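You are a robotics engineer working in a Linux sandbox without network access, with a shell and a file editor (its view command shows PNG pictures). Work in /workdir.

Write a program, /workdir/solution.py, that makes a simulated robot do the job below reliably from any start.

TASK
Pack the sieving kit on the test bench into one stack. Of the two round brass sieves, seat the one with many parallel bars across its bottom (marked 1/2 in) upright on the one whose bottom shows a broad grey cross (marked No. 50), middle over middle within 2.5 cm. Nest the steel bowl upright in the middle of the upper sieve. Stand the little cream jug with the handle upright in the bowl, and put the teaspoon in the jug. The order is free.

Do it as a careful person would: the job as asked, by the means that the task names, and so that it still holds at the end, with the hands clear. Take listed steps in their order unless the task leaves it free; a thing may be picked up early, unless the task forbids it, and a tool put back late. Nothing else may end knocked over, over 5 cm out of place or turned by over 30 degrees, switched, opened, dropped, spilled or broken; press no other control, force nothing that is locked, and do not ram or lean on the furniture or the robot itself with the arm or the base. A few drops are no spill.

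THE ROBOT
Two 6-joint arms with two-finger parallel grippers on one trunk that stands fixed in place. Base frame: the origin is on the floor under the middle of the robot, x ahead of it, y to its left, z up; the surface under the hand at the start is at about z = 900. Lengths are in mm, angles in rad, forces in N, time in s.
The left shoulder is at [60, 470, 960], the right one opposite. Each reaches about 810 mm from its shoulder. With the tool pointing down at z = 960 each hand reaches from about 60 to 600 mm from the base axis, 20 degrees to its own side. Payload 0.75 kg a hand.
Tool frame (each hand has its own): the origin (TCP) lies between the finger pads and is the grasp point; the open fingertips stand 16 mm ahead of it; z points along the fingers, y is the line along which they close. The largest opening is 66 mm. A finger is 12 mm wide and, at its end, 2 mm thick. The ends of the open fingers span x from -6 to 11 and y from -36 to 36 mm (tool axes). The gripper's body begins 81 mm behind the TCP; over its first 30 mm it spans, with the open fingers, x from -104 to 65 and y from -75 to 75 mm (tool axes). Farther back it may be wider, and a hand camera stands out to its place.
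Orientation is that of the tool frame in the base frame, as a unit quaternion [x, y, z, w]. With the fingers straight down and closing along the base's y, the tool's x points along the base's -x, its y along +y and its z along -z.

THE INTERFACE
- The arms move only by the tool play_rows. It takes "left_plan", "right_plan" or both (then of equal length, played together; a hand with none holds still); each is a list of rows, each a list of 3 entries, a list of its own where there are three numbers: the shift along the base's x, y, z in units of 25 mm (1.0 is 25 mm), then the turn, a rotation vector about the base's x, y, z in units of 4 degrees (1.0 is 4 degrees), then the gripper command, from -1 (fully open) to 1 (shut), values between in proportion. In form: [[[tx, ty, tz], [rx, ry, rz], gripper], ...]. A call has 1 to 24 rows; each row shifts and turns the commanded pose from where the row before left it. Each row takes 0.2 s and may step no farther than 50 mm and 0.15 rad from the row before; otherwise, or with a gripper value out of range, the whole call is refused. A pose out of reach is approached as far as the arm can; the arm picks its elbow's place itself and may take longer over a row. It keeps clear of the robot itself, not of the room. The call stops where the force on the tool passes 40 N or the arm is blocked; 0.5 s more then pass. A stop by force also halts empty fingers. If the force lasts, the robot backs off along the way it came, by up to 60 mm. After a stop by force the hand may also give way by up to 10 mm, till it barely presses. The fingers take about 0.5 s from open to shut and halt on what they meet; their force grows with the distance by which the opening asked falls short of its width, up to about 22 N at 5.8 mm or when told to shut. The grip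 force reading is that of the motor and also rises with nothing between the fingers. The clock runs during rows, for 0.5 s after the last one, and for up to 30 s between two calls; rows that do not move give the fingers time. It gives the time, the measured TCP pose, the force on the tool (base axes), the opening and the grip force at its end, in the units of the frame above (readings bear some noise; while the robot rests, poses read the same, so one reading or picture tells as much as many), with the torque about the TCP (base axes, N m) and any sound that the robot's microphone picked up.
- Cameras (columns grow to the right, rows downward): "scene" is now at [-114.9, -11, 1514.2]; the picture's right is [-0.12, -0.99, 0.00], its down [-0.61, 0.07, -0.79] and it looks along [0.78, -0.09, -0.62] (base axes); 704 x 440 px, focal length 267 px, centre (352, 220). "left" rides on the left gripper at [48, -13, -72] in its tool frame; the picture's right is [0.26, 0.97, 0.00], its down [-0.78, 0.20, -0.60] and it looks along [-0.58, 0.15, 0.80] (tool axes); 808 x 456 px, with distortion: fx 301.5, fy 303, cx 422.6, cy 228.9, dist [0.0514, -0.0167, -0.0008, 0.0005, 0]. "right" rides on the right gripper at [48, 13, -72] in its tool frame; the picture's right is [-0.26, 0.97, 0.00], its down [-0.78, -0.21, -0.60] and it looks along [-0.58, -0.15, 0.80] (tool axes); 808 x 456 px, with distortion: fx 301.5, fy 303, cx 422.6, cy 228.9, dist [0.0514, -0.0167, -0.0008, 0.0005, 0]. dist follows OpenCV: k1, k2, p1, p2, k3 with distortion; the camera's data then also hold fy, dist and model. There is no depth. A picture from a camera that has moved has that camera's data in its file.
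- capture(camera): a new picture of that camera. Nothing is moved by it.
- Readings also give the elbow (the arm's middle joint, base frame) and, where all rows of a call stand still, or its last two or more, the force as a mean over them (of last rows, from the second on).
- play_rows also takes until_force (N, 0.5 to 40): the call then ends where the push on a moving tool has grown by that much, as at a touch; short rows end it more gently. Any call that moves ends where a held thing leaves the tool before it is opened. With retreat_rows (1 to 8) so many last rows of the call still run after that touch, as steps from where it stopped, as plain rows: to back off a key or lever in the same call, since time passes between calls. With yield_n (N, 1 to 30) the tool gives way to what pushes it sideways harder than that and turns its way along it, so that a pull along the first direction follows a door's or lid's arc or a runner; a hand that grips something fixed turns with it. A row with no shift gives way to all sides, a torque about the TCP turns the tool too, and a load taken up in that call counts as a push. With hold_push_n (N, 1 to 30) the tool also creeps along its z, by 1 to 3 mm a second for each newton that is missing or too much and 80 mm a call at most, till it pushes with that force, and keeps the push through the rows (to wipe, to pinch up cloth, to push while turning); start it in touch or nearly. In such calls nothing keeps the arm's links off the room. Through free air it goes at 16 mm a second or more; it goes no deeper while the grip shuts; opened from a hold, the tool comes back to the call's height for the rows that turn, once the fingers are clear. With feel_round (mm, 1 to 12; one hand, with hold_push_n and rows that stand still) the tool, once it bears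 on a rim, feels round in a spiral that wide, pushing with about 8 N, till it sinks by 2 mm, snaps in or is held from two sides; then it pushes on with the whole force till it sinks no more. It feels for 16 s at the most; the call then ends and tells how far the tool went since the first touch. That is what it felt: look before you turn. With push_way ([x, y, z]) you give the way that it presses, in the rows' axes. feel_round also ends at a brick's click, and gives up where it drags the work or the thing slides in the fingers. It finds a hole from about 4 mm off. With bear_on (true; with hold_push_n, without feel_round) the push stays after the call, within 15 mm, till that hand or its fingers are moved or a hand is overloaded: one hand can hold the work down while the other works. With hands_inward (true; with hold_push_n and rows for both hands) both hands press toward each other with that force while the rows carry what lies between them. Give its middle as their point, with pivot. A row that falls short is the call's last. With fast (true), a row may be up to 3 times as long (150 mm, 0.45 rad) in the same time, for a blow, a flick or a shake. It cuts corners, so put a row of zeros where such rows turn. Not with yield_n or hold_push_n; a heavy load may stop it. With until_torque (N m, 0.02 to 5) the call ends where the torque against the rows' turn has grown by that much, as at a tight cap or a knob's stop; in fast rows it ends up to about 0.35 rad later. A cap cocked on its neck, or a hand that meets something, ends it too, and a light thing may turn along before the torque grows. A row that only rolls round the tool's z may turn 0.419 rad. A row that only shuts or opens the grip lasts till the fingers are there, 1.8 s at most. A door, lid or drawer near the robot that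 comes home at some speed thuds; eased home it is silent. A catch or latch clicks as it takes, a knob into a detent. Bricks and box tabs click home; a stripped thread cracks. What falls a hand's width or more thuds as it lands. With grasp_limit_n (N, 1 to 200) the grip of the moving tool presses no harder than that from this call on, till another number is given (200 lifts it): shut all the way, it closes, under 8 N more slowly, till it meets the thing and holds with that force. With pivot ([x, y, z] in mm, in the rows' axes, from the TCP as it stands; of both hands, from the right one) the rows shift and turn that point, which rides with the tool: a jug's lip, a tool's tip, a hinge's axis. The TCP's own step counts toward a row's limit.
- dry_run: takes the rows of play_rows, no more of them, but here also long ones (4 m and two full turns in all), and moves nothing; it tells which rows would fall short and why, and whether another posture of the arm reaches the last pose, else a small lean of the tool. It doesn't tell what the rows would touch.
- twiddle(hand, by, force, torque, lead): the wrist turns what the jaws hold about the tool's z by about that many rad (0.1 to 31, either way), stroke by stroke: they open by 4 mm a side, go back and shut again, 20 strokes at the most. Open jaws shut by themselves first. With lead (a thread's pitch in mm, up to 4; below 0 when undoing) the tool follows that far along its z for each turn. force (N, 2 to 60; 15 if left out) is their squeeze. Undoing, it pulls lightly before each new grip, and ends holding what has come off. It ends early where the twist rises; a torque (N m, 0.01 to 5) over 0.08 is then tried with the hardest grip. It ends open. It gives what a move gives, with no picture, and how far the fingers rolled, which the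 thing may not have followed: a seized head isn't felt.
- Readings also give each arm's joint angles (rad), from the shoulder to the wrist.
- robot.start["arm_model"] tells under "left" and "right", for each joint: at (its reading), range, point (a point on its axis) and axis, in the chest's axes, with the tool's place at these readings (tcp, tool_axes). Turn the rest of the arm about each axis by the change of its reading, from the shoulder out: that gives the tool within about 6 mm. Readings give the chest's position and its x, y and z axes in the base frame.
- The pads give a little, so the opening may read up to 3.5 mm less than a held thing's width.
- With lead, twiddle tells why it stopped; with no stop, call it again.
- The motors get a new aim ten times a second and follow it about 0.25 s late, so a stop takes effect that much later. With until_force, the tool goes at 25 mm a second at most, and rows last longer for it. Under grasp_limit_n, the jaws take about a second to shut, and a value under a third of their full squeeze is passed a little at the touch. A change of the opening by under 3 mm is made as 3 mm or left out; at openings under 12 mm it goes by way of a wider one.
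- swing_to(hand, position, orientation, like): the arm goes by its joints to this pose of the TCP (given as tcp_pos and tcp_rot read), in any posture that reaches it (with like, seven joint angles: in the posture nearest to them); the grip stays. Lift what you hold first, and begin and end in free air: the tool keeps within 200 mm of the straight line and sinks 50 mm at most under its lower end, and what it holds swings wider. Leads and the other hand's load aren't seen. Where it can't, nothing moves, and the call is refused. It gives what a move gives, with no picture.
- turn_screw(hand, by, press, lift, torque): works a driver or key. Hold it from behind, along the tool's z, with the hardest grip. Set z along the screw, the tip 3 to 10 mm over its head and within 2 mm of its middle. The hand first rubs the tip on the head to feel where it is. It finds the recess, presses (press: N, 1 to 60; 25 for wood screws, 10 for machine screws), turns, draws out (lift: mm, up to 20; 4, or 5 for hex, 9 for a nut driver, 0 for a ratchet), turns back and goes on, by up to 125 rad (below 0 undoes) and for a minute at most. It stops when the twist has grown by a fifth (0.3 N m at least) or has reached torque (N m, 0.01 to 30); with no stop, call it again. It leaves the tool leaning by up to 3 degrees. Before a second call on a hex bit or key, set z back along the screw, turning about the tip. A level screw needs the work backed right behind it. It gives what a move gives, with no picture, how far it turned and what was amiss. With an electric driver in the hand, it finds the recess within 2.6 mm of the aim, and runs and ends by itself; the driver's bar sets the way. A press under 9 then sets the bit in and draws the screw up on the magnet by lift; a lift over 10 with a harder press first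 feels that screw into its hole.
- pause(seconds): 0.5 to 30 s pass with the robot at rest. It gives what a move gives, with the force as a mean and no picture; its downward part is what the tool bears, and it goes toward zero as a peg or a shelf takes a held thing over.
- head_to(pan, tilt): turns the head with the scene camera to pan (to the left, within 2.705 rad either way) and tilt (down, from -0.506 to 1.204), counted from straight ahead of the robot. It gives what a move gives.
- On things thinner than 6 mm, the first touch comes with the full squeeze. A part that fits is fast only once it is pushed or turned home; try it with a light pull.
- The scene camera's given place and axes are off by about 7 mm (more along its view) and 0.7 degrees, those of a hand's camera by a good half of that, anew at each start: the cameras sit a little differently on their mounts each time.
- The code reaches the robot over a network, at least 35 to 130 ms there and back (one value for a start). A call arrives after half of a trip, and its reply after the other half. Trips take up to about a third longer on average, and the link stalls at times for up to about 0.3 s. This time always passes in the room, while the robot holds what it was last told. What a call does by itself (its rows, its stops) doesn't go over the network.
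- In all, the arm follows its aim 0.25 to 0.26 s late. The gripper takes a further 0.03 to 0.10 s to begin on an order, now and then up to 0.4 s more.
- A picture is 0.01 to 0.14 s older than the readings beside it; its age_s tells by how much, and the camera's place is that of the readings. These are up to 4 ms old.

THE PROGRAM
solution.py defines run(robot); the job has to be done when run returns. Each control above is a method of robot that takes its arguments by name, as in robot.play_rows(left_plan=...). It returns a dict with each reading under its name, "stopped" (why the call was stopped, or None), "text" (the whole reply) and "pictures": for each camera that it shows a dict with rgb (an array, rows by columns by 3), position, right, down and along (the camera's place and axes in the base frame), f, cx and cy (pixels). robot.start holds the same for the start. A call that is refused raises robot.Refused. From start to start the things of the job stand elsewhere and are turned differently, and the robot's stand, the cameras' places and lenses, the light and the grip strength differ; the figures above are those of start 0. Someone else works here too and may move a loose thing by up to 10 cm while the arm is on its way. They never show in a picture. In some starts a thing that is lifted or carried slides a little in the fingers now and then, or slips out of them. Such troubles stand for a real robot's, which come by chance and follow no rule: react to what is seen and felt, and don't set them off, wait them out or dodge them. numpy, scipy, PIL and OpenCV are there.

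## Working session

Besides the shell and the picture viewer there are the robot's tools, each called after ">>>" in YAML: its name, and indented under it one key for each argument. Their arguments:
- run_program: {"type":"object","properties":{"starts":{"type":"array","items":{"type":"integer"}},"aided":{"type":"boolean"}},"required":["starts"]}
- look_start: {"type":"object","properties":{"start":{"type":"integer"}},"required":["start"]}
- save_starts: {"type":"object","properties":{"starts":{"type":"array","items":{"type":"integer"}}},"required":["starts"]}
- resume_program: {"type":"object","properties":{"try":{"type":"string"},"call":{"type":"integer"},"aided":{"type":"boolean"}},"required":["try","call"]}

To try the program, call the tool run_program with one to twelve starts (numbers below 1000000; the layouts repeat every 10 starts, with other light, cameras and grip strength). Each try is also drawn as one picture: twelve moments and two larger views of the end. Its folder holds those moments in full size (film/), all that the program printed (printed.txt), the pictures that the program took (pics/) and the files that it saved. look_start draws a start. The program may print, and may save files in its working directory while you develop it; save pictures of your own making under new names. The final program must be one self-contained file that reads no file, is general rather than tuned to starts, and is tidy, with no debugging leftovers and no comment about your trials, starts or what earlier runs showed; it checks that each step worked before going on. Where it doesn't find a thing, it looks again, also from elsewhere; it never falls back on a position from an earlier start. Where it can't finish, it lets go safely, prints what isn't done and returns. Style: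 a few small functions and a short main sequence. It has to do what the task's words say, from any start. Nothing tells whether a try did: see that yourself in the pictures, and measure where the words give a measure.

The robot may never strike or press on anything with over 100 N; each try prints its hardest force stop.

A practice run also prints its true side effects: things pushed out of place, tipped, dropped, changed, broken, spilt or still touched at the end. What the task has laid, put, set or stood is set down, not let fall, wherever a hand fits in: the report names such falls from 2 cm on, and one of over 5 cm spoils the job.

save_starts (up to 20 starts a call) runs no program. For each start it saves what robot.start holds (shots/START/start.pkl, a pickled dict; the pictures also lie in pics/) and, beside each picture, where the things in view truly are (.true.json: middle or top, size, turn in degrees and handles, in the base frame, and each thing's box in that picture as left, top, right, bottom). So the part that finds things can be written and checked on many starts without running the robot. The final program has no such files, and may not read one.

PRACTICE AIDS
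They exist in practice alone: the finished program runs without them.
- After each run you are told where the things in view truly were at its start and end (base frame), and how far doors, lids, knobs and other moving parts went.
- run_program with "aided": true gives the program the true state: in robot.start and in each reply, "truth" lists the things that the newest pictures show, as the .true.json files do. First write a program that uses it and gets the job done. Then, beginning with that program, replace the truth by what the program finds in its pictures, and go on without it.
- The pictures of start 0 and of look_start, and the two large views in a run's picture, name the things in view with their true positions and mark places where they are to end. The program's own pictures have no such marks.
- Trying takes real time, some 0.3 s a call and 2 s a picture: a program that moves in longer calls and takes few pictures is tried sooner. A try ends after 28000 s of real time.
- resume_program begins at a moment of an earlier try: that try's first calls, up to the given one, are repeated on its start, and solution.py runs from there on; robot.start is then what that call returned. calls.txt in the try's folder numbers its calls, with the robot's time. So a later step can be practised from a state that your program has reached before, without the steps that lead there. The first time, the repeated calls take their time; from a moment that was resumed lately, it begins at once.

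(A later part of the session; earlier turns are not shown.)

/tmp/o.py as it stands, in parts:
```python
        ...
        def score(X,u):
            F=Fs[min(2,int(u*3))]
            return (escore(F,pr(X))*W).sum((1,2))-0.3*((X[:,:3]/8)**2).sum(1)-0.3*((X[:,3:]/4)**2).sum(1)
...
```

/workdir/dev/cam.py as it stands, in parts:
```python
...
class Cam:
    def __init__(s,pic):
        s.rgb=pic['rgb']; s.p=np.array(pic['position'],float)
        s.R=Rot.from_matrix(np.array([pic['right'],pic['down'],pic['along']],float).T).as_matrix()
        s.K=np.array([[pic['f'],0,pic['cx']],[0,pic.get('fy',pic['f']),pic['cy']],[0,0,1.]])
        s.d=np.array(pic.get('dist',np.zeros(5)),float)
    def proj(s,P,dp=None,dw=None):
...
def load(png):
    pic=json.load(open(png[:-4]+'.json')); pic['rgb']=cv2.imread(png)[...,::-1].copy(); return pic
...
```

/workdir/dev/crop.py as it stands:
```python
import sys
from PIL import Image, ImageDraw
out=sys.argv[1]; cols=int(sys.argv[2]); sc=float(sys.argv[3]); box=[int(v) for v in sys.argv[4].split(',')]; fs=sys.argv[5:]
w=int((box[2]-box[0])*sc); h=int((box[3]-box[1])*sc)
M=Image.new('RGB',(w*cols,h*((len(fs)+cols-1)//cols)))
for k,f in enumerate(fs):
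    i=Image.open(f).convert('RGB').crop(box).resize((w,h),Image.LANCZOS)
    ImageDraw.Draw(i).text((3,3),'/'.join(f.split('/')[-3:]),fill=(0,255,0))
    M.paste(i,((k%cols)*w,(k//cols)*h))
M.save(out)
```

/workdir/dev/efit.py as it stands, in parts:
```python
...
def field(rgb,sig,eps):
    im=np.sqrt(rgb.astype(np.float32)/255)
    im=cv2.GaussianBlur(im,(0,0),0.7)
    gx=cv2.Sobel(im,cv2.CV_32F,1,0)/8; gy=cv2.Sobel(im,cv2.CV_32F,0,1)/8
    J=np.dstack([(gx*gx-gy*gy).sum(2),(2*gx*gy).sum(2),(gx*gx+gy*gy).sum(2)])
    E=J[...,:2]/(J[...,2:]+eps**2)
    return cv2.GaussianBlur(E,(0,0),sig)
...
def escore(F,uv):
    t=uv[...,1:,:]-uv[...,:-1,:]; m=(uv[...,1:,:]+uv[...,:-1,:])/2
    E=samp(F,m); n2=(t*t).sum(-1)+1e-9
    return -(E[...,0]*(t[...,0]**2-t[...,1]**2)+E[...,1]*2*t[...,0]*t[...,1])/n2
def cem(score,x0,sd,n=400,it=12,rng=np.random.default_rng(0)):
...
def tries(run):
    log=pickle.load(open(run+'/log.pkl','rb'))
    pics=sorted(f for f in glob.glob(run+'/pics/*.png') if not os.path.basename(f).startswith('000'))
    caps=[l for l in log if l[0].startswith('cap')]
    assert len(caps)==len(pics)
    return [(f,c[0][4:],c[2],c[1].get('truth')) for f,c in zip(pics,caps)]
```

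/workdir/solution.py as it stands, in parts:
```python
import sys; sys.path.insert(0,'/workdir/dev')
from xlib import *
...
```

View /tmp/a.png

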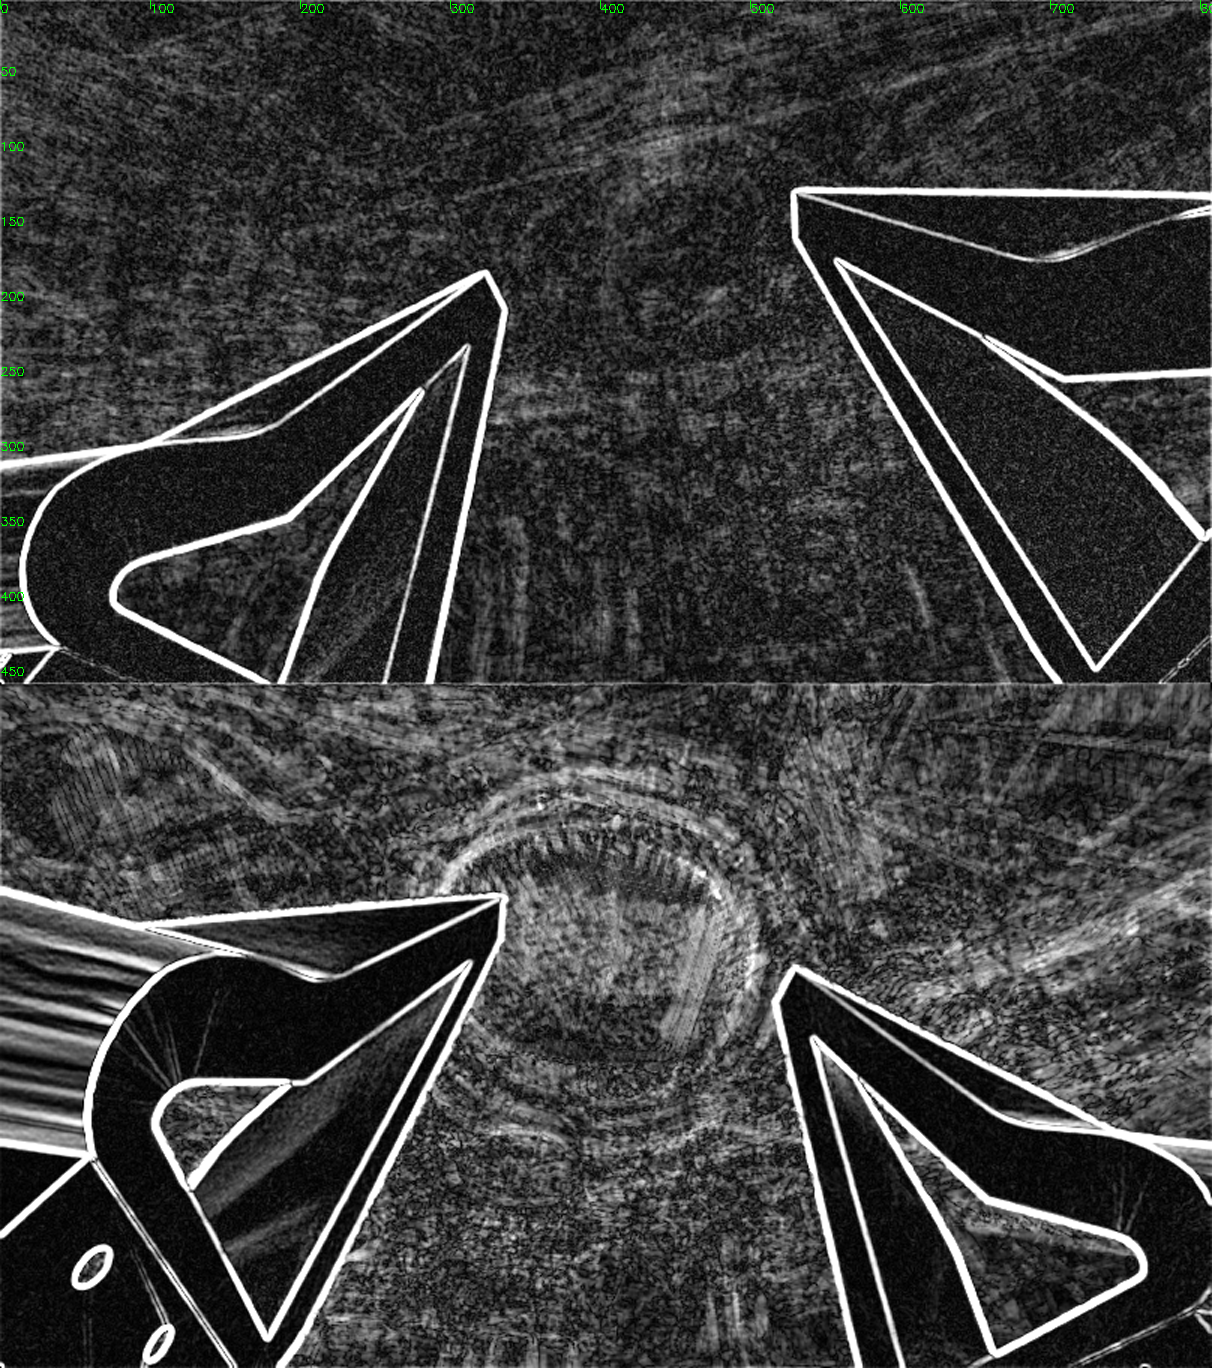

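```bash
cd /workdir; cat > dev/fing.py <<'E'
import sys; sys.path.insert(0,'dev')
from efit import *
from scipy.optimize import least_squares
def toolcam(pic,st,h):
    c=Cam(pic); R=Rot.from_quat(st[h+'_tcp_rot']).as_matrix(); p=np.array(st[h+'_tcp_pos'])
    c.p=R.T@(c.p-p); c.R=R.T@c.R; return c
st=pickle.load(open('shots/5/start.pkl','rb'))
obs={'right':[[(110,290),(323,181),(337,206),(287,455)],[(800,130),(530,127),(530,159),(705,455)]],
     'left':[[(100,162),(335,141),(334,169),(186,455)],[(730,290),(530,188),(517,211),(573,455)]]}
cams={h:toolcam(st['pictures'][h],st,h) for h in obs}
for h in cams: print(h,cams[h].p,cams[h].K[0])
def res(x):
    M=x[:12].reshape(4,3); r=[]
    for k,h in enumerate(obs):
        dp=x[12+3*k:15+3*k]; r+=list(dp*0.1)
        for s,o in zip((-1,1),obs[h]):
            uv=cams[h].proj(M*[1,s,1],dp); o=np.array(o,float)
            r+=list((uv[1:3]-o[1:3]).ravel())
            for a,b in((0,1),(3,2)):
                t=o[a]-o[b]; t/=np.linalg.norm(t); r.append(np.cross(np.r_[t,0],np.r_[uv[a]-o[b],0])[2])
    r+=[(M[0,2]+15)*5,(M[3,2]+25)*5,(M[1,1]-33)*2,(M[2,1]-33)*2]
    return r
x0=np.r_[15,45,-15, 6,33,16, -6,33,16, -20,35,-25,np.zeros(6)]
s=least_squares(res,x0); print(np.round(s.x,1)); print(np.round(s.fun,1))
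M=s.x[:12].reshape(4,3)
def line(M):
    return np.vstack([np.linspace(M[0],M[1],14)[:-1],np.linspace(M[1],M[2],7)[:-1],np.linspace(M[2],M[3],14)])
L=line(M); L=np.stack([L*[1,-1,1],L])
D={'left':[],'right':[]}
for n in range(40):
    st=pickle.load(open('shots/%d/start.pkl'%n,'rb'))
    for h in D:
        c=toolcam(st['pictures'][h],st,h); F=[field(c.rgb,sg,0.015) for sg in (7,3,1.2)]
        def sc(X,f):
            uv=c.proj(L[None],X[:,None,None,:]); return escore(F[min(2,int(f*3))],uv).mean((1,2))
        x,v=cem(sc,np.zeros(3),[5,5,5]); D[h].append(np.r_[x,v])
for h in D: a=np.array(D[h]); print(h,a.mean(0).round(2),a.std(0).round(2),np.sort(a[:,3]).round(2)[:8])
print(np.round(D['right'],1)[:12])
E
python3 dev/fing.py
```

```text
right [ 48.33858191  13.56141809 -72.99396851] [301.5   0.  422.6]
left [ 48.1787439  -12.46550488 -71.23762927] [301.5   0.  422.6]
[ 16.1  42.9 -15.    9.8  33.1  12.3  -0.1  32.8  12.3 -13.9  37.  -25.
  -1.7  -3.3  -4.    1.7  -3.3  -8.4]
[-0.2 -0.3 -0.4  0.5 -0.6  0.3 -1.   1.3  0.8  0.3  0.9  0.6  0.1  1.3
 -0.   0.2 -0.3 -0.8  0.5 -0.8  0.  -0.   0.7 -0.1  0.6  0.6 -0.1  0.7
  0.4  0.7  0.   0.   0.3 -0.4]
left [-0.46  1.13 -2.82  0.59] [4.82 2.91 5.42 0.09] [0.34 0.34 0.35 0.4  0.54 0.54 0.54 0.54]
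right [ 0.07 -1.05 -2.21  0.67] [3.21 2.72 3.77 0.08] [0.3  0.5  0.51 0.58 0.59 0.62 0.62 0.63]
[[-0.3  3.8 -3.6  0.6]
 [-2.8  0.  -1.9  0.8]
 [ 7.6 -2.1 -5.4  0.7]
 [-1.5 -3.2  3.4  0.7]
 [-1.8 -6.2 -0.8  0.7]
 [-1.8 -3.1 -4.3  0.7]
 [-0.5  2.3  1.5  0.6]
 [-0.9 -3.2 -5.   0.7]
 [ 0.7 -3.7 -7.8  0.7]
 [ 2.2  2.4 -5.5  0.7]
 [ 1.7 -0.   3.7  0.5]
 [ 5.1 -0.2 -0.5  0.7]]
```

```bash
cd /workdir; python3 dev/crop.py /tmp/a.png 3 1.6 130,150,530,340 shots/{1,2,3,4,6,7,8,9,13,17,24,35}/pics/000_scene.png
```

```text
(no output)
```

View /tmp/a.png

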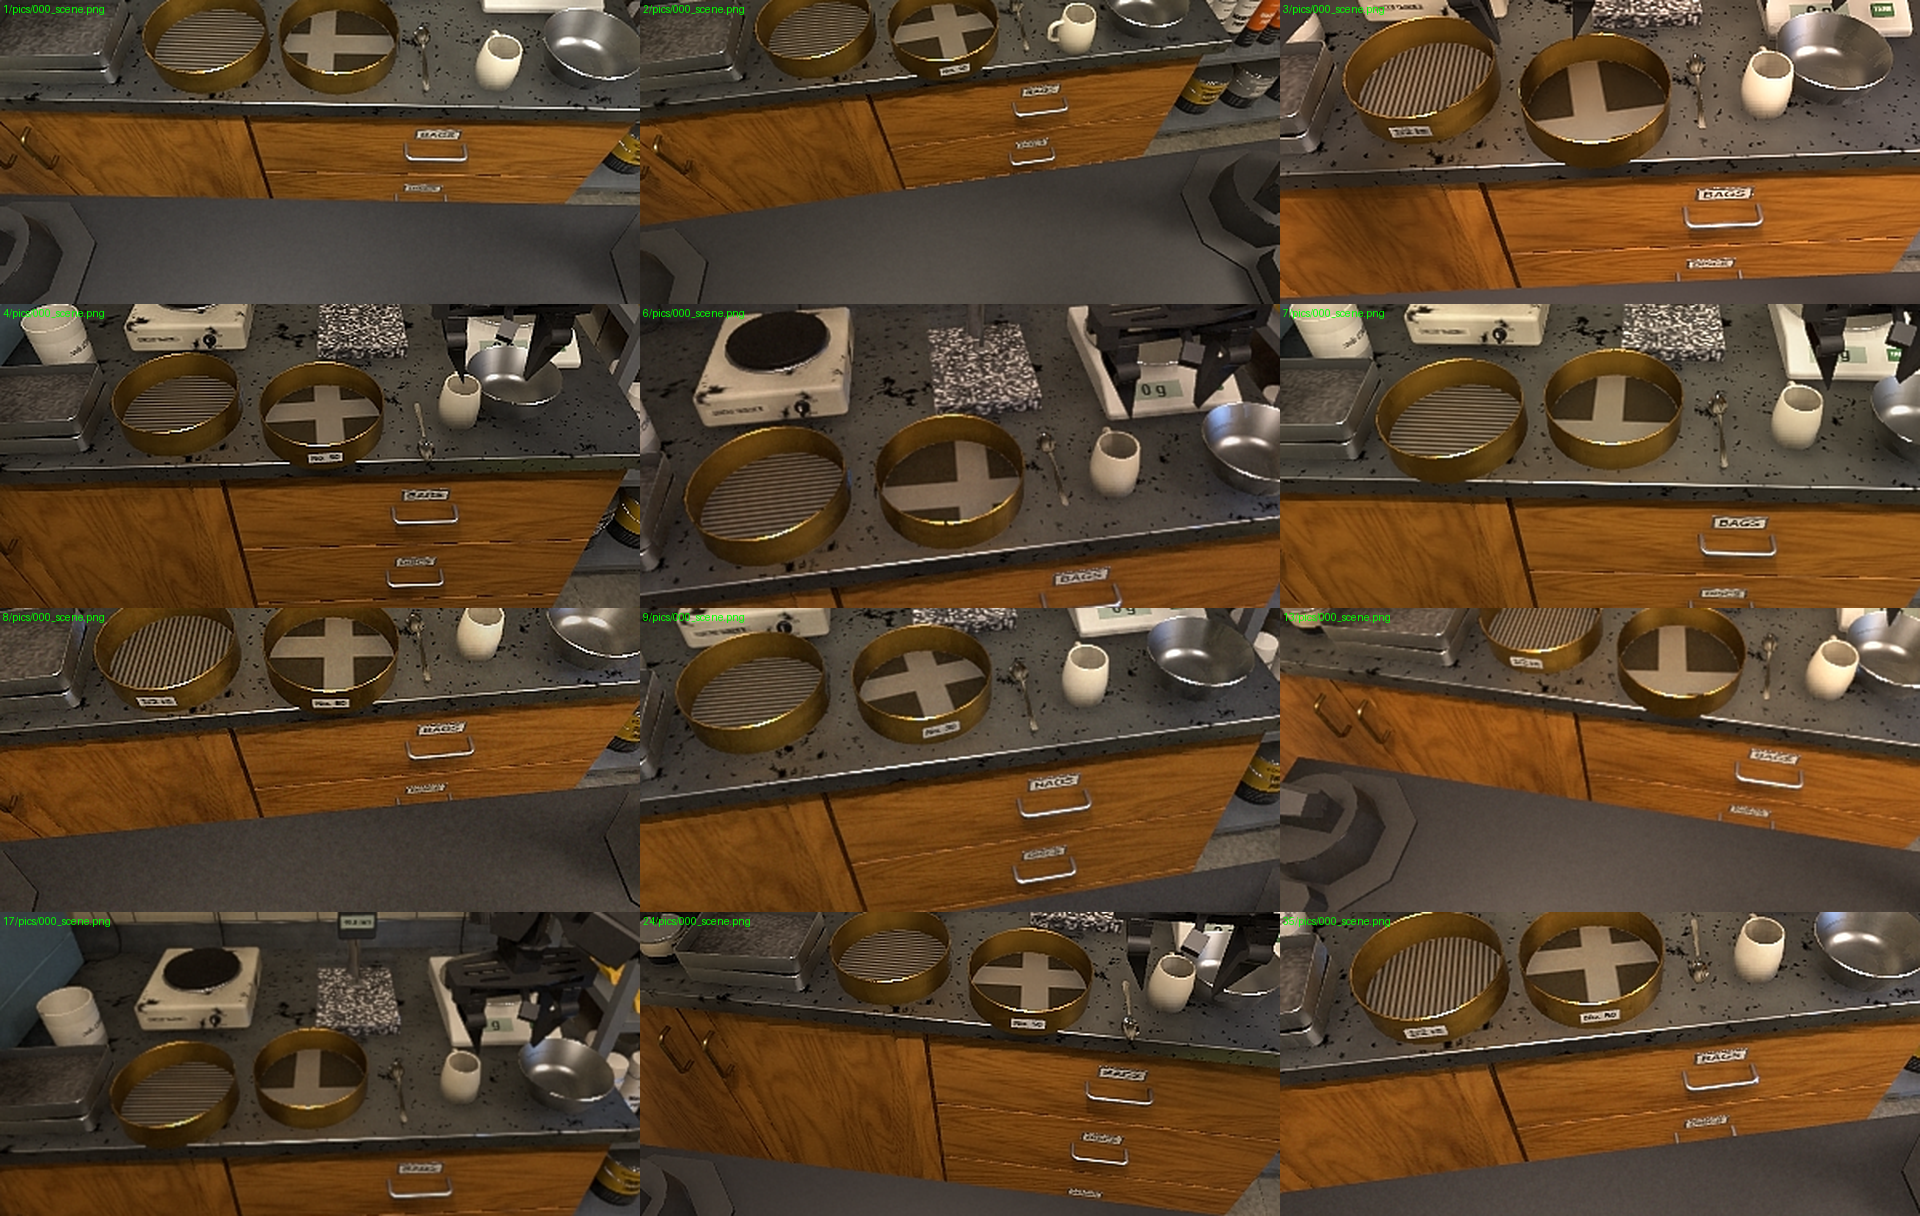

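```bash
cd /workdir; cat > dev/vis.py <<'E'
import cv2
import numpy as np
from scipy.spatial.transform import Rotation as Rot

BENCH = 900.0
UP = np.array([0.0, 0.0, 1.0])
RNG = np.random.default_rng(0)


def heading(angle):
    return np.stack([np.cos(angle), np.sin(angle), 0 * angle], -1)


def climb(score, start, spread, count=300, rounds=14):
    best = mean = np.array(start, float)
    cov = np.diag(np.square(spread))
    for k in range(rounds):
        trials = RNG.multivariate_normal(mean, cov, count)
        trials[0] = best
        scores = score(trials, 3 * k // rounds)
        elite = trials[np.argsort(-scores)[:count // 10]]
        best, mean, cov = elite[0], elite.mean(0), 0.3 * cov + 0.7 * np.cov(elite.T)
    return best, scores.max()


def edge_field(rgb):
    image = cv2.GaussianBlur(np.sqrt(rgb.astype(np.float32) / 255), (0, 0), 0.7)
    gx, gy = cv2.Sobel(image, -1, 1, 0) / 8, cv2.Sobel(image, -1, 0, 1) / 8
    field = np.dstack([(gx * gx - gy * gy).sum(2), (2 * gx * gy).sum(2)])
    return field / ((gx * gx + gy * gy).sum(2, keepdims=True) + 0.02 ** 2)


def sample(image, pixels):
    flat = pixels.astype(np.float32).reshape(len(pixels), -1, 2)
    return cv2.remap(image, flat, None, cv2.INTER_LINEAR).reshape(pixels.shape[:-1] + image.shape[2:])


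class View:
    def __init__(self, picture, shift=0.0, blur=(6, 3, 1.2)):
        self.rgb = picture['rgb'].astype(np.float32)
        self.eye = np.array(picture['position'], float) + shift
        self.axes = np.array([picture['right'], picture['down'], picture['along']], float).T
        self.focal = np.array([picture['f'], picture.get('fy', picture['f'])])
        self.centre = np.array([picture['cx'], picture['cy']])
        self.bend = picture.get('dist', (0, 0))[:2]
        self.field = edge_field(self.rgb)
        self.edges = [cv2.GaussianBlur(self.field, (0, 0), s) for s in blur]

    def pixels(self, points):
        local = (points - self.eye) @ self.axes
        flat = local[..., :2] / np.maximum(local[..., 2:], 1)
        r2 = np.minimum((flat * flat).sum(-1, keepdims=True), 3)
        return flat * (1 + self.bend[0] * r2 + self.bend[1] * r2 * r2) * self.focal + self.centre

    def along(self, lines, level):
        uv = self.pixels(lines)
        du, dv = np.moveaxis(np.diff(uv, axis=-2), -1, 0)
        edge = sample(self.edges[level], (uv[..., 1:, :] + uv[..., :-1, :]) / 2)
        return (edge[..., 0] * (dv * dv - du * du) - edge[..., 1] * 2 * du * dv) / (du * du + dv * dv + 1e-6)


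def leaning(poses):
    return Rot.from_rotvec(np.c_[poses[:, 3:5], np.zeros(len(poses))]).as_matrix()


class Vessel:
    def __init__(self, profile, floor=None):
        z, r = np.array(profile, float).T
        self.height, self.rim, self.radius, self.floor = z[-1], r[-1], r.max(), floor
        self.z = np.linspace(0, self.height, 11)
        self.r = np.interp(self.z, z, r)
        self.slope = np.gradient(self.r, self.z)

    def match(self, view, poses, level):
        turn = leaning(poses)
        eye = np.einsum('nji,nj->ni', turn, view.eye - poses[:, :3])
        near, far = np.arctan2(eye[:, 1:2], eye[:, :1]), np.hypot(eye[:, :1], eye[:, 1:2])
        graze = (self.r + self.slope * (eye[:, 2:] - self.z)) / far
        half = np.arccos(np.clip(graze, -1, 1))
        seen = np.abs(graze[:, 1:]) < 1
        circle = near + np.linspace(-np.pi, np.pi, 49)
        curves = [(circle, self.rim, self.height, np.ones((len(poses), 48))),
                  (near + half, self.r, self.z, seen * self.height / self.rim / 1.3),
                  (near - half, self.r, self.z, seen * self.height / self.rim / 1.3),
                  (near + half[:, :1] * np.linspace(-1, 1, 17), self.r[0], 0, half[:, :1] * np.ones(16) * .7)]
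        total = weight = 0
        for angle, r, z, w in curves:
            local = heading(angle) * np.reshape(r, (-1, 1)) + UP * np.reshape(z, (-1, 1))
            lines = local @ turn.transpose(0, 2, 1) + poses[:, None, :3]
            total = total + (view.along(lines, level) * w).sum(1)
            weight = weight + w.sum(1)
        return total / weight


SIEVE = Vessel([(0, 100), (52, 100)])
BOWL = Vessel([(0, 50), (6, 58), (61, 77)])
JUG = Vessel([(0, 26), (4, 28.5), (30, 31.7), (43, 31.5), (75, 26.8)])
E
cat > dev/t1.py <<'E'
import sys; sys.path.insert(0,'dev')
from vis import *
import pickle,json,time
from scipy.ndimage import maximum_filter
xs=np.arange(300,660,5.); ys=np.arange(-560,480,5.)
G=np.stack(np.meshgrid(xs,ys,indexing='ij'),-1).reshape(-1,2)
P=np.c_[G,np.full(len(G),900.),np.zeros((len(G),2))]
for n in range(0,40):
    st=pickle.load(open('shots/%d/start.pkl'%n,'rb')); T=json.load(open('shots/%d/pics/000_scene.true.json'%n))['things']
    v=View(st['pictures']['scene'],blur=(2,1.2,0.7)); out='%2d'%n; t0=time.time()
    for nm,V in (('sieve',SIEVE),('weighing',BOWL),('jug',JUG)):
        tr=[np.array(t['centre'][:2])-(13.5*heading(np.radians(t['yaw']))[:2] if nm=='jug' else 0) for t in T if nm in t['name']]
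        S=V.match(v,P,1).reshape(len(xs),len(ys)); pk=np.flatnonzero((S==maximum_filter(S,9)).ravel()); pk=pk[np.argsort(-S.ravel()[pk])][:8]
        good=[k for k in pk if tr and min(np.linalg.norm(G[k]-t) for t in tr)<35]; bad=[k for k in pk if k not in good]
        out+=' | %s %s bad %.2f %s'%(nm[:3],[float(S.ravel()[k].round(2)) for k in good[:len(tr)]],S.ravel()[bad[0]],G[bad[0]].astype(int))
    print(out)
print(time.time()-t0)
E
python3 dev/t1.py
```

```text
 0 | sie [0.64, 0.54] bad 0.35 [415 240] | wei [0.29] bad 0.47 [420 250] | jug [0.67] bad 0.36 [650 290]
 1 | sie [0.68, 0.67] bad 0.38 [390 230] | wei [0.48] bad 0.41 [395 240] | jug [0.68] bad 0.32 [ 315 -545]
 2 | sie [0.66, 0.65] bad 0.24 [ 440 -405] | wei [0.37] bad 0.47 [425 -15] | jug [0.61] bad 0.32 [420 -70]
 3 | sie [0.68, 0.64] bad 0.33 [420 235] | wei [0.39] bad 0.45 [380  25] | jug [0.73] bad 0.39 [630 230]
 4 | sie [0.65, 0.61] bad 0.31 [455  25] | wei [0.24] bad 0.38 [460  30] | jug [0.59] bad 0.32 [450 -30]
 5 | sie [0.52, 0.47] bad 0.35 [365   0] | wei [0.52] bad 0.43 [370 170] | jug [0.66] bad 0.33 [375 -75]
 6 | sie [0.67, 0.64] bad 0.34 [370 -35] | wei [0.53] bad 0.39 [380 -25] | jug [0.7] bad 0.29 [ 560 -305]
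 7 | sie [0.66, 0.6] bad 0.25 [ 490 -145] | wei [0.35] bad 0.42 [465  50] | jug [0.67] bad 0.33 [ 375 -560]
 8 | sie [0.65, 0.64] bad 0.31 [360 170] | wei [0.51] bad 0.38 [345 -25] | jug [0.69] bad 0.30 [335 -85]
 9 | sie [0.6, 0.5] bad 0.35 [ 420 -300] | wei [0.4] bad 0.36 [455 -10] | jug [0.71] bad 0.31 [460 -75]
10 | sie [0.62, 0.58] bad 0.30 [405   0] | wei [0.4] bad 0.39 [410 235] | jug [0.7] bad 0.33 [ 325 -560]
11 | sie [0.67, 0.59] bad 0.33 [370  40] | wei [0.49] bad 0.42 [385  20] | jug [0.7] bad 0.29 [410  95]
12 | sie [0.68, 0.65] bad 0.37 [450 180] | wei [0.46] bad 0.49 [420 -25] | jug [0.65] bad 0.35 [425 -85]
13 | sie [0.68, 0.61] bad 0.33 [405 230] | wei [0.32] bad 0.45 [410 255] | jug [0.69] bad 0.35 [350  85]
14 | sie [0.63, 0.57] bad 0.31 [495 240] | wei [0.29] bad 0.39 [475 260] | jug [0.65] bad 0.47 [645 195]
15 | sie [0.66, 0.59] bad 0.40 [375 -10] | wei [0.51] bad 0.44 [385 -25] | jug [0.73] bad 0.36 [385 -85]
16 | sie [0.62, 0.59] bad 0.36 [380 -40] | wei [0.48] bad 0.41 [390 -25] | jug [0.62] bad 0.29 [630 465]
17 | sie [0.7, 0.64] bad 0.31 [425 245] | wei [0.4] bad 0.46 [430 255] | jug [0.68] bad 0.36 [ 615 -265]
18 | sie [0.63, 0.61] bad 0.33 [375 170] | wei [0.52] bad 0.43 [365 -25] | jug [0.68] bad 0.29 [350 -80]
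19 | sie [0.72, 0.63] bad 0.26 [ 620 -390] | wei [0.39] bad 0.44 [460 -10] | jug [0.55] bad 0.35 [465 -70]
20 | sie [0.57, 0.55] bad 0.30 [400   5] | wei [0.31] bad 0.38 [ 640 -320] | jug [0.66] bad 0.31 [ 305 -540]
21 | sie [0.71, 0.64] bad 0.35 [375  50] | wei [0.53] bad 0.37 [395  35] | jug [0.74] bad 0.32 [ 305 -540]
22 | sie [0.63, 0.63] bad 0.35 [425 175] | wei [0.39] bad 0.47 [405 -15] | jug [0.62] bad 0.34 [405 -80]
23 | sie [0.72, 0.66] bad 0.31 [400 230] | wei [0.4] bad 0.46 [365  25] | jug [0.71] bad 0.35 [350  85]
24 | sie [0.67, 0.64] bad 0.31 [485 245] | wei [] bad 0.39 [455  30] | jug [0.62] bad 0.33 [ 385 -545]
25 | sie [0.65, 0.55] bad 0.37 [375 -15] | wei [0.54] bad 0.45 [385 -30] | jug [0.67] bad 0.34 [385 -90]
26 | sie [0.65, 0.63] bad 0.36 [370 -35] | wei [0.45] bad 0.42 [380 -30] | jug [0.66] bad 0.27 [635 475]
27 | sie [0.66, 0.65] bad 0.35 [495 275] | wei [0.47] bad 0.38 [440  25] | jug [0.63] bad 0.35 [ 515 -440]
28 | sie [0.61, 0.56] bad 0.34 [365 165] | wei [0.49] bad 0.43 [350 -35] | jug [0.68] bad 0.31 [340 -90]
29 | sie [0.65, 0.51] bad 0.31 [455 -30] | wei [0.37] bad 0.42 [450 -35] | jug [0.58] bad 0.31 [455 -95]
30 | sie [0.61, 0.58] bad 0.29 [405   0] | wei [0.26] bad 0.35 [ 650 -345] | jug [0.68] bad 0.31 [ 565 -430]
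31 | sie [0.73, 0.68] bad 0.36 [390 215] | wei [0.44] bad 0.40 [400  15] | jug [0.73] bad 0.29 [ 555 -510]
32 | sie [0.69, 0.68] bad 0.39 [450 190] | wei [0.46] bad 0.49 [420 -20] | jug [0.63] bad 0.33 [425 -80]
33 | sie [0.54, 0.43] bad 0.35 [ 655 -335] | wei [0.29] bad 0.41 [355  20] | jug [0.69] bad 0.34 [340  75]
34 | sie [0.7, 0.59] bad 0.32 [495 235] | wei [] bad 0.41 [470 250] | jug [0.6] bad 0.38 [ 550 -215]
35 | sie [0.67, 0.59] bad 0.37 [370 -10] | wei [0.55] bad 0.42 [380 -25] | jug [0.68] bad 0.36 [380 -85]
36 | sie [0.72, 0.66] bad 0.36 [370 -30] | wei [0.49] bad 0.39 [385 -20] | jug [0.71] bad 0.26 [610 400]
37 | sie [0.7, 0.66] bad 0.32 [425 245] | wei [0.41] bad 0.44 [455  35] | jug [0.67] bad 0.32 [ 540 -445]
38 | sie [0.66, 0.64] bad 0.34 [365 165] | wei [0.49] bad 0.49 [350 -25] | jug [0.71] bad 0.32 [340 -90]
39 | sie [0.67, 0.55] bad 0.36 [450 -20] | wei [0.49] bad 0.40 [480 210] | jug [0.56] bad 0.33 [ 505 -410]
0.6406610012054443
```

```bash
cd /workdir; cat > dev/dv.py <<'E'
import sys; sys.path.insert(0,'/workdir/dev')
import numpy as np, cv2, json, pickle, glob, os
def load(png):
    pic=json.load(open(png[:-4]+'.json')); pic['rgb']=cv2.imread(png)[...,::-1].copy(); return pic
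class Spy:
    """records the lines that a match draws"""
    def __init__(s,v): s.v=v; s.L=[]
    def __getattr__(s,k): return getattr(s.v,k)
    def along(s,lines,level): s.L.append(s.v.pixels(lines)); return s.v.along(lines,level)
def overlay(v,items,scale=2,box=None,text=''):
    im=cv2.resize(np.clip(v.rgb,0,255).astype(np.uint8)[...,::-1],None,fx=scale,fy=scale,interpolation=cv2.INTER_CUBIC)
    for k,(shape,pose) in enumerate(items):
        s=Spy(v); shape.match(s,np.array([pose],float),2)
        for L in s.L:
            for u,w in L.reshape(-1,2):
                if abs(u)<3000 and abs(w)<3000: cv2.circle(im,(int(round((u+.5)*scale-.5)),int(round((w+.5)*scale-.5))),1,[(0,255,0),(0,0,255),(255,255,0),(255,0,255),(0,255,255)][k%5],-1)
    if box is not None: im=im[int(box[1]*scale):int(box[3]*scale),int(box[0]*scale):int(box[2]*scale)].copy()
    cv2.putText(im,text,(3,12),0,0.45,(0,255,0))
    return im
def sheet(ims,cols,out='/tmp/a.png'):
    h=max(i.shape[0] for i in ims); w=max(i.shape[1] for i in ims)
    M=np.zeros((h*((len(ims)+cols-1)//cols),w*cols,3),np.uint8)
    for k,i in enumerate(ims): M[(k//cols)*h:(k//cols)*h+i.shape[0],(k%cols)*w:(k%cols)*w+i.shape[1]]=i
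    cv2.imwrite(out,M)
E
cat > dev/t2.py <<'E'
from dv import *
from vis import *
ims=[]
for f in ('006','008','010'):
    v=View(load('runs/006_start5/pics/%s_right.png'%f))
    best=max((climb(lambda X,l:BOWL.match(v,X,l),[388,-403,900,0,0],[15,15,12,.06,.06]) for _ in range(4)),key=lambda b:b[1])
    print(best); ims.append(overlay(v,[(BOWL,best[0])],2,(300,60,620,320)))
for n in (5,7,9):
    v=View(load('shots/%d/pics/000_scene.png'%n),blur=(2,1.2,.7)); t=[t for t in json.load(open('shots/%d/pics/000_scene.true.json'%n))['things'] if 'weigh' in t['name']][0]
    best=climb(lambda X,l:BOWL.match(v,X,l),t['centre'][:2]+[900,0,0],[12,12,5,.01,.01]); print(best)
    u,w=v.pixels(np.array(t['centre']))
    ims.append(overlay(v,[(BOWL,best[0])],6,(u-50,w-40,u+50,w+40)))
sheet(ims,3)
E
python3 dev/t2.py
```

```text
(array([ 3.85694023e+02, -3.98338024e+02,  9.01395352e+02,  4.15011021e-03,
       -1.82222049e-03]), np.float64(0.5947311421137228))
(array([ 3.86657558e+02, -3.98235843e+02,  8.98320262e+02,  2.27522193e-02,
       -2.65829874e-02]), np.float64(0.5138089398198586))
(array([ 3.89555507e+02, -4.00044246e+02,  8.95936976e+02,  2.90029897e-02,
       -1.94354506e-02]), np.float64(0.5225126940330793))
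(array([ 3.91761400e+02, -3.91716465e+02,  8.88948577e+02, -2.65054826e-04,
       -4.28235537e-02]), np.float64(0.6429099757177502))
(array([ 4.57670857e+02, -3.82225935e+02,  9.16510400e+02, -1.34634216e-02,
        3.91662400e-05]), np.float64(0.5127533272800985))
(array([ 4.72379343e+02, -4.15647997e+02,  8.88824887e+02,  6.23377829e-03,
       -3.80942058e-02]), np.float64(0.5144002694441405))
```

View /tmp/a.png

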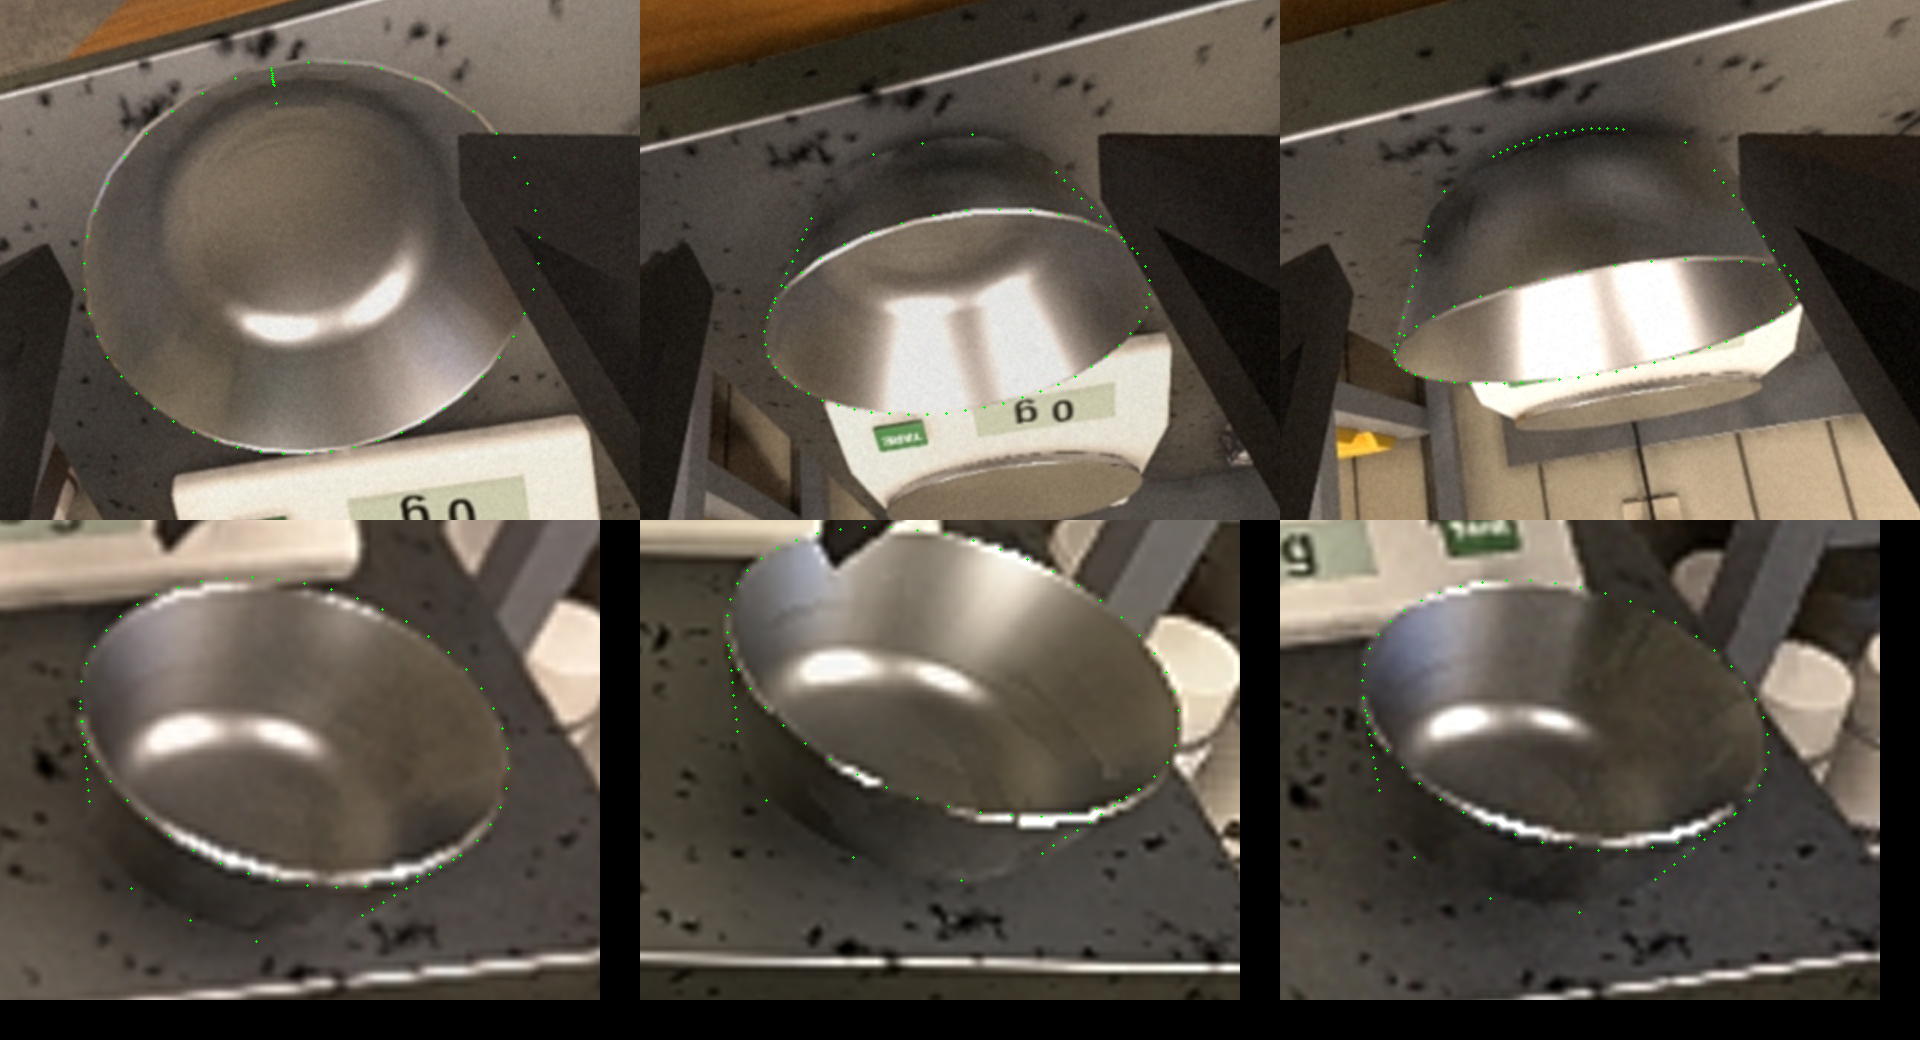

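```bash
cd /workdir; cat > dev/t3.py <<'E'
from dv import *
from vis import *
from efit import tries
ims=[]
for f,c,r,t in tries('runs/006_start5'):
    if f.split('/')[-1][:3] not in('024','026','031'): continue
    R=Rot.from_quat(r['right_tcp_rot'])
    v=View(load(f),R.apply([-1.8,-3.1,-2]))
    b=max((climb(lambda X,l:JUG.match(v,X,l),[398,-250,900,0,0],[10,10,8,.05,.05]) for _ in range(4)),key=lambda b:b[1]); print(f,b, r['right_tcp_pos'])
    T=leaning(b[0][None])[0]
    xs=np.arange(-110,110,.2); ys=np.arange(-30,30,.2)
    L=np.stack(np.meshgrid(xs,ys),-1); d=heading(np.radians(171.)); n=np.cross(UP,d)
    P=L[...,:1]*d+L[...,1:]*n+np.array([445-398.5,-174+250,8]); P=P@T.T+b[0][:3]
    im=cv2.remap(v.rgb,v.pixels(P).astype(np.float32),None,cv2.INTER_CUBIC).clip(0,255).astype(np.uint8)[...,::-1].copy()
    for k in range(0,1100,50): cv2.line(im,(k,0),(k,8),(0,255,0)); cv2.putText(im,str(k//5-110),(k,20),0,.35,(0,255,0))
    ims.append(im)
sheet(ims,1)
E
python3 dev/t3.py
```

```text
runs/006_start5/pics/024_right.png (array([ 3.95080066e+02, -2.46292621e+02,  8.99986537e+02,  3.73151671e-02,
        5.04326029e-03]), np.float64(0.5524845253371352)) [404.2, -178.1, 1009.4]
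runs/006_start5/pics/026_right.png (array([ 3.92796518e+02, -2.59871571e+02,  8.93423253e+02, -3.48107395e-02,
        4.51194612e-02]), np.float64(0.39023147791098306)) [414.3, -174.2, 963.9]
runs/006_start5/pics/031_right.png (array([ 3.89481366e+02, -2.51633948e+02,  9.00448754e+02,  2.82832891e-02,
        3.14578500e-02]), np.float64(0.5213050822408494)) [364.0, -175.8, 1015.5]
```

View /tmp/a.png

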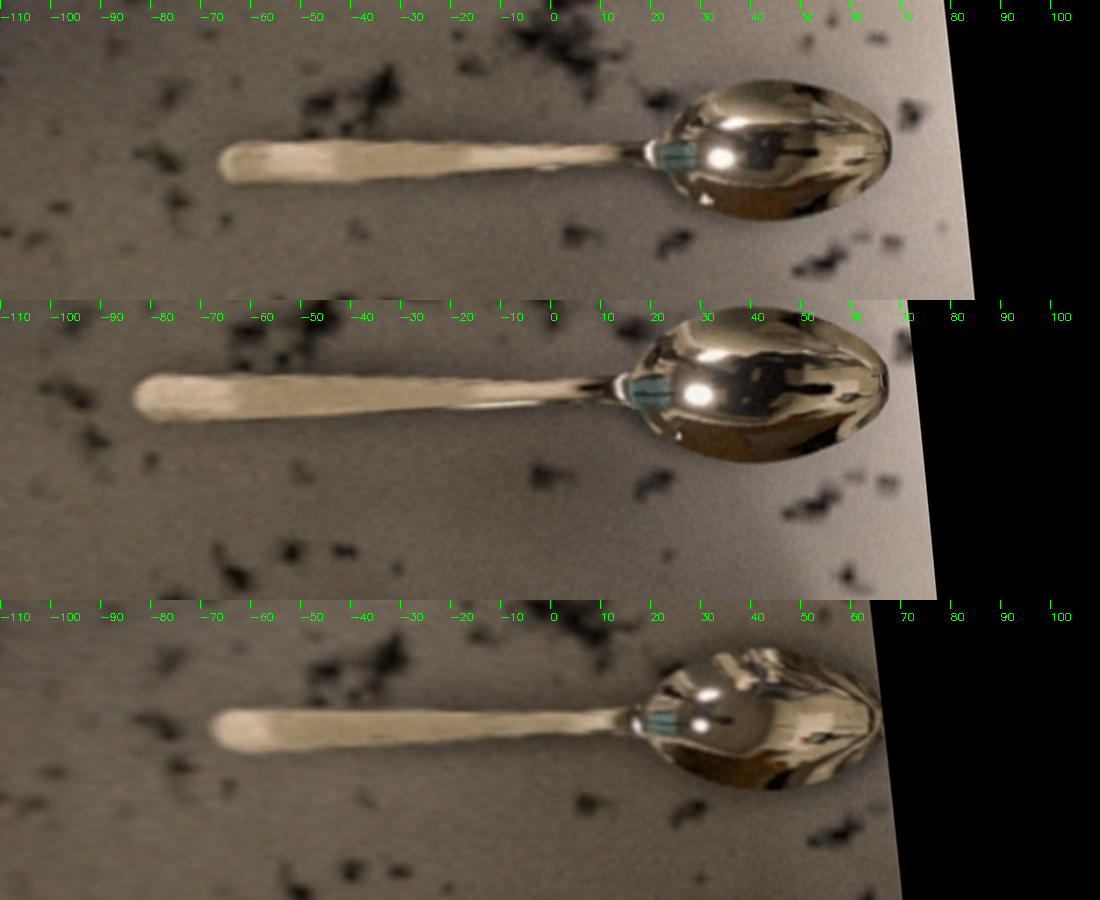

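```bash
cd /workdir; head -5 runs/007_start5/calls.txt | cut -c1-300; cat >> dev/vis.py <<'E'


class Spoon:
    def __init__(self):
        arc = np.linspace(0.15, np.pi, 13)
        handle = np.linspace(-64, 18, 12)
        x = np.r_[-70, -68, handle, 46 - 24 * np.cos(arc)]
        y = np.r_[0, 3.3, np.interp(handle, [-48, 15], [4.4, 2]), 14.5 * np.sin(arc)]
        z = np.interp(x, [-70, -40, 10, 25], [3, 8, 13, 9])
        self.outline = np.r_[np.c_[x, y, z], np.c_[x, -y, z][-2::-1]]

    def match(self, view, poses, level):
        turn = leaning(poses) @ Rot.from_rotvec(poses[:, 5:] * UP).as_matrix()
        return view.along(self.outline @ turn.transpose(0, 2, 1) + poses[:, None, :3], level).mean(1)


SPOON = Spoon()
E
cat > dev/mot.py <<'E'
from vis import *
DOWN = Rot.from_quat([0, 1, 0, 0])
FINGER = np.array([(16.1, 42.9, -12.5), (9.8, 33, 14.8), (0, 33, 14.8), (-13.9, 37, -22.5)])


def tool(yaw=0.0, tilt=0.0, lean=0.0):
    return Rot.from_euler('ZYX', [yaw, -tilt, lean]) * DOWN


class Arm:
    def __init__(self, robot, name, state):
        self.robot, self.name, self.state = robot, name, state
        self.side = 1 if name == 'left' else -1
        self.shoulder = np.array([60, 470 * self.side, 960.0])
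        self.opening = 66
        self.mount, self.fingers = np.zeros(3), []
        self.calibrate(robot.start['pictures'][name])

    at = property(lambda self: np.array(self.state[self.name + '_tcp_pos'], float))
    turn = property(lambda self: Rot.from_quat(self.state[self.name + '_tcp_rot']))
    gap = property(lambda self: self.state[self.name + '_finger_gap'])

    def move(self, to=None, turn=None, opening=None, step=35, rest=0, **options):
        shift = np.zeros(3) if to is None else to - self.at
        spin = np.zeros(3) if turn is None else (turn * self.turn.inv()).as_rotvec()
        self.opening = self.opening if opening is None else opening
        grip = 1 - self.opening / 33
        count = int(np.clip(np.ceil(max(np.linalg.norm(shift) / step, np.linalg.norm(spin) / 0.14)), 1, 24 - rest))
        rows = [[list(shift / count / 25), list(np.degrees(spin) / count / 4), grip]] * count
        rows += [[[0, 0, 0], [0, 0, 0], grip]] * rest
        self.state.update(self.robot.play_rows(**{self.name + '_plan': rows}, **options))
        return not self.state['stopped']

    def go(self, to, turn=None, within=4, **options):
        for _ in range(4):
            if not self.move(to, turn, **options):
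                return False
            if np.linalg.norm(to - self.at) < within and (turn is None or (turn * self.turn.inv()).magnitude() < 0.03):
                break
        return True

    def calibrate(self, picture):
        view = View(picture)
        self.fingers.append(view.edges)
        view.edges = np.mean(self.fingers, 0)
        steps = np.r_[np.linspace(0, 1, 13, False), np.linspace(1, 2, 6, False), np.linspace(2, 3, 14)]
        edge = np.stack([np.interp(steps, range(4), v) for v in FINGER.T], -1)
        edges = np.stack([edge, edge * [1, -1, 1]])
        turn, at = self.turn.as_matrix(), self.at
        self.mount, self.mq = climb(lambda s, level: view.along((edges - s[:, None, None]) @ turn.T + at, level).mean((1, 2)),
                              np.zeros(3), [5, 5, 5])

    def look(self):
        picture = self.robot.capture(camera=self.name)['pictures'][self.name]
        if self.gap > 64 and len(self.fingers) < 4:
            self.calibrate(picture)
        return View(picture, self.turn.apply(self.mount))
E
cat > dev/tap.py <<'E'
import pickle as _pickle
class Tap:
    def __init__(s,robot,verbose=True):
        s._r=robot; s.start=robot.start; s.Refused=robot.Refused; s.log=[('start',{},{k:v for k,v in robot.start.items() if k!='pictures'})]; s.verbose=verbose; s.truth=robot.start.get('truth'); s.n=0
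    def __getattr__(s,k):
        def call(**kw):
            r=getattr(s._r,k)(**kw); s.n+=1
            s.log.append((k,kw,{a:b for a,b in r.items() if a!='pictures'}))
            if r.get('truth'): s.truth=r['truth']
            if k=='play_rows' and s.verbose:
                for h in('left','right'):
                    if h+'_plan' in kw:
                        P=kw[h+'_plan']; d=np.sum([p[0] for p in P],0)*25
                        extra=[l for l in r['text'].split('\n') if not any(l.startswith(q) for q in('time','left_','right_','chest','head'))]
                        print(' #%d'%s.n,h[0],'d',np.round(d).astype(int),'at',r[h+'_tcp_pos'],'F',np.round(r[h+'_contact_force']).astype(int),'gap',r[h+'_finger_gap'],r[h+'_grasp_force'],r['stopped'] or '',extra or '')
            return r
        return call
    def get(s,name): return sorted([t for t in s.truth if name in t['name']],key=lambda t:-t['centre'][1])
    def show(s,name,cam='scene'):
        s.capture(camera=cam); print('   #%d true'%s.n,[(t['centre'],t.get('yaw'),t.get('tilt'),t.get('foot_top_z')) for t in s.get(name)])
    def save(s): _pickle.dump(s.log,open('log.pkl','wb'))
E
sed -i '1i import numpy as np' dev/tap.py
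cat > solution.py <<'E'
import sys; sys.path.insert(0,'/workdir/dev')
from mot import *
from tap import Tap
def run(robot):
    robot=Tap(robot); state=dict(robot.start)
    L,R=Arm(robot,'left',state),Arm(robot,'right',state)
    robot.head_to(pan=-0.1,tilt=0.8)
    L.move(np.array([250,470,1160.]),DOWN); R.move(np.array([250,-470,1160.]),DOWN); R.look()
    robot.capture(camera='scene')
    s=robot.get('spoon')[0]; j=robot.get('jug')[0]
    jug=np.array(j['centre'])-13.5*heading(np.radians(j['yaw'])); jug[2]=900
    sp=np.array(s['centre']); sp[2]=900; sy=np.radians(s['yaw'])
    yaw=(sy+np.pi/2)%np.pi-np.pi/2
    R.go(jug-40*heading(yaw)+150*UP,tool(yaw)); v=R.look()
    b=max((climb(lambda X,l:JUG.match(v,X,l),np.r_[jug,0,0],[12,12,8,.05,.05]) for _ in range(4)),key=lambda b:b[1]); print('jug',b,R.mount,R.mq)
    R.go(sp-35*heading(yaw)+125*UP,tool(yaw)); v=R.look()
    c=max((climb(lambda X,l:SPOON.match(v,X,l),np.r_[sp[:2],b[0][2:5],sy],[12,12,5,.02,.02,.08]) for _ in range(4)),key=lambda b:b[1]); print('spoon',c,R.mount,R.mq)
    Q=Rot.from_matrix(leaning(b[0][None])[0])
    def where(c): return R.at+Q.inv().apply(c[0][:3]-R.at)-48*heading(c[0][5])
    g=where(c); T=Q*tool((c[0][5]+np.pi/2)%np.pi-np.pi/2)
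    R.go(g+60*UP,T,opening=30,within=2); v=R.look()
    x0=np.r_[R.at+Q.apply(g+48*heading(c[0][5])-R.at),b[0][3:5],c[0][5]]
    c=max((climb(lambda X,l:SPOON.match(v,X,l),x0,[4,4,4,.01,.01,.03]) for _ in range(2)),key=lambda b:b[1]); print('spoon',c,x0)
    g=where(c); print('g',g)
    R.go(g+35*UP,within=2)
    for k in range(7): R.move(R.at-5*UP,rest=1)
    R.look()
    R.move(opening=0,rest=3); R.look()
    R.go(R.at+40*UP,step=10); robot.show('spoon')
    R.move(rest=10,grasp_limit_n=3); robot.show('spoon')
    R.move(rest=10,grasp_limit_n=1); robot.show('spoon')
    R.go(R.at+50*UP,step=10); robot.show('spoon')
    R.go(R.at+50*UP,step=10); robot.show('spoon'); R.look()
    robot.save()
E
```

```text
1 1.3 s head_to
2 2.3 s play_rows
3 4.3 s play_rows
4 7.8 s play_rows
5 8.8 s play_rows
```

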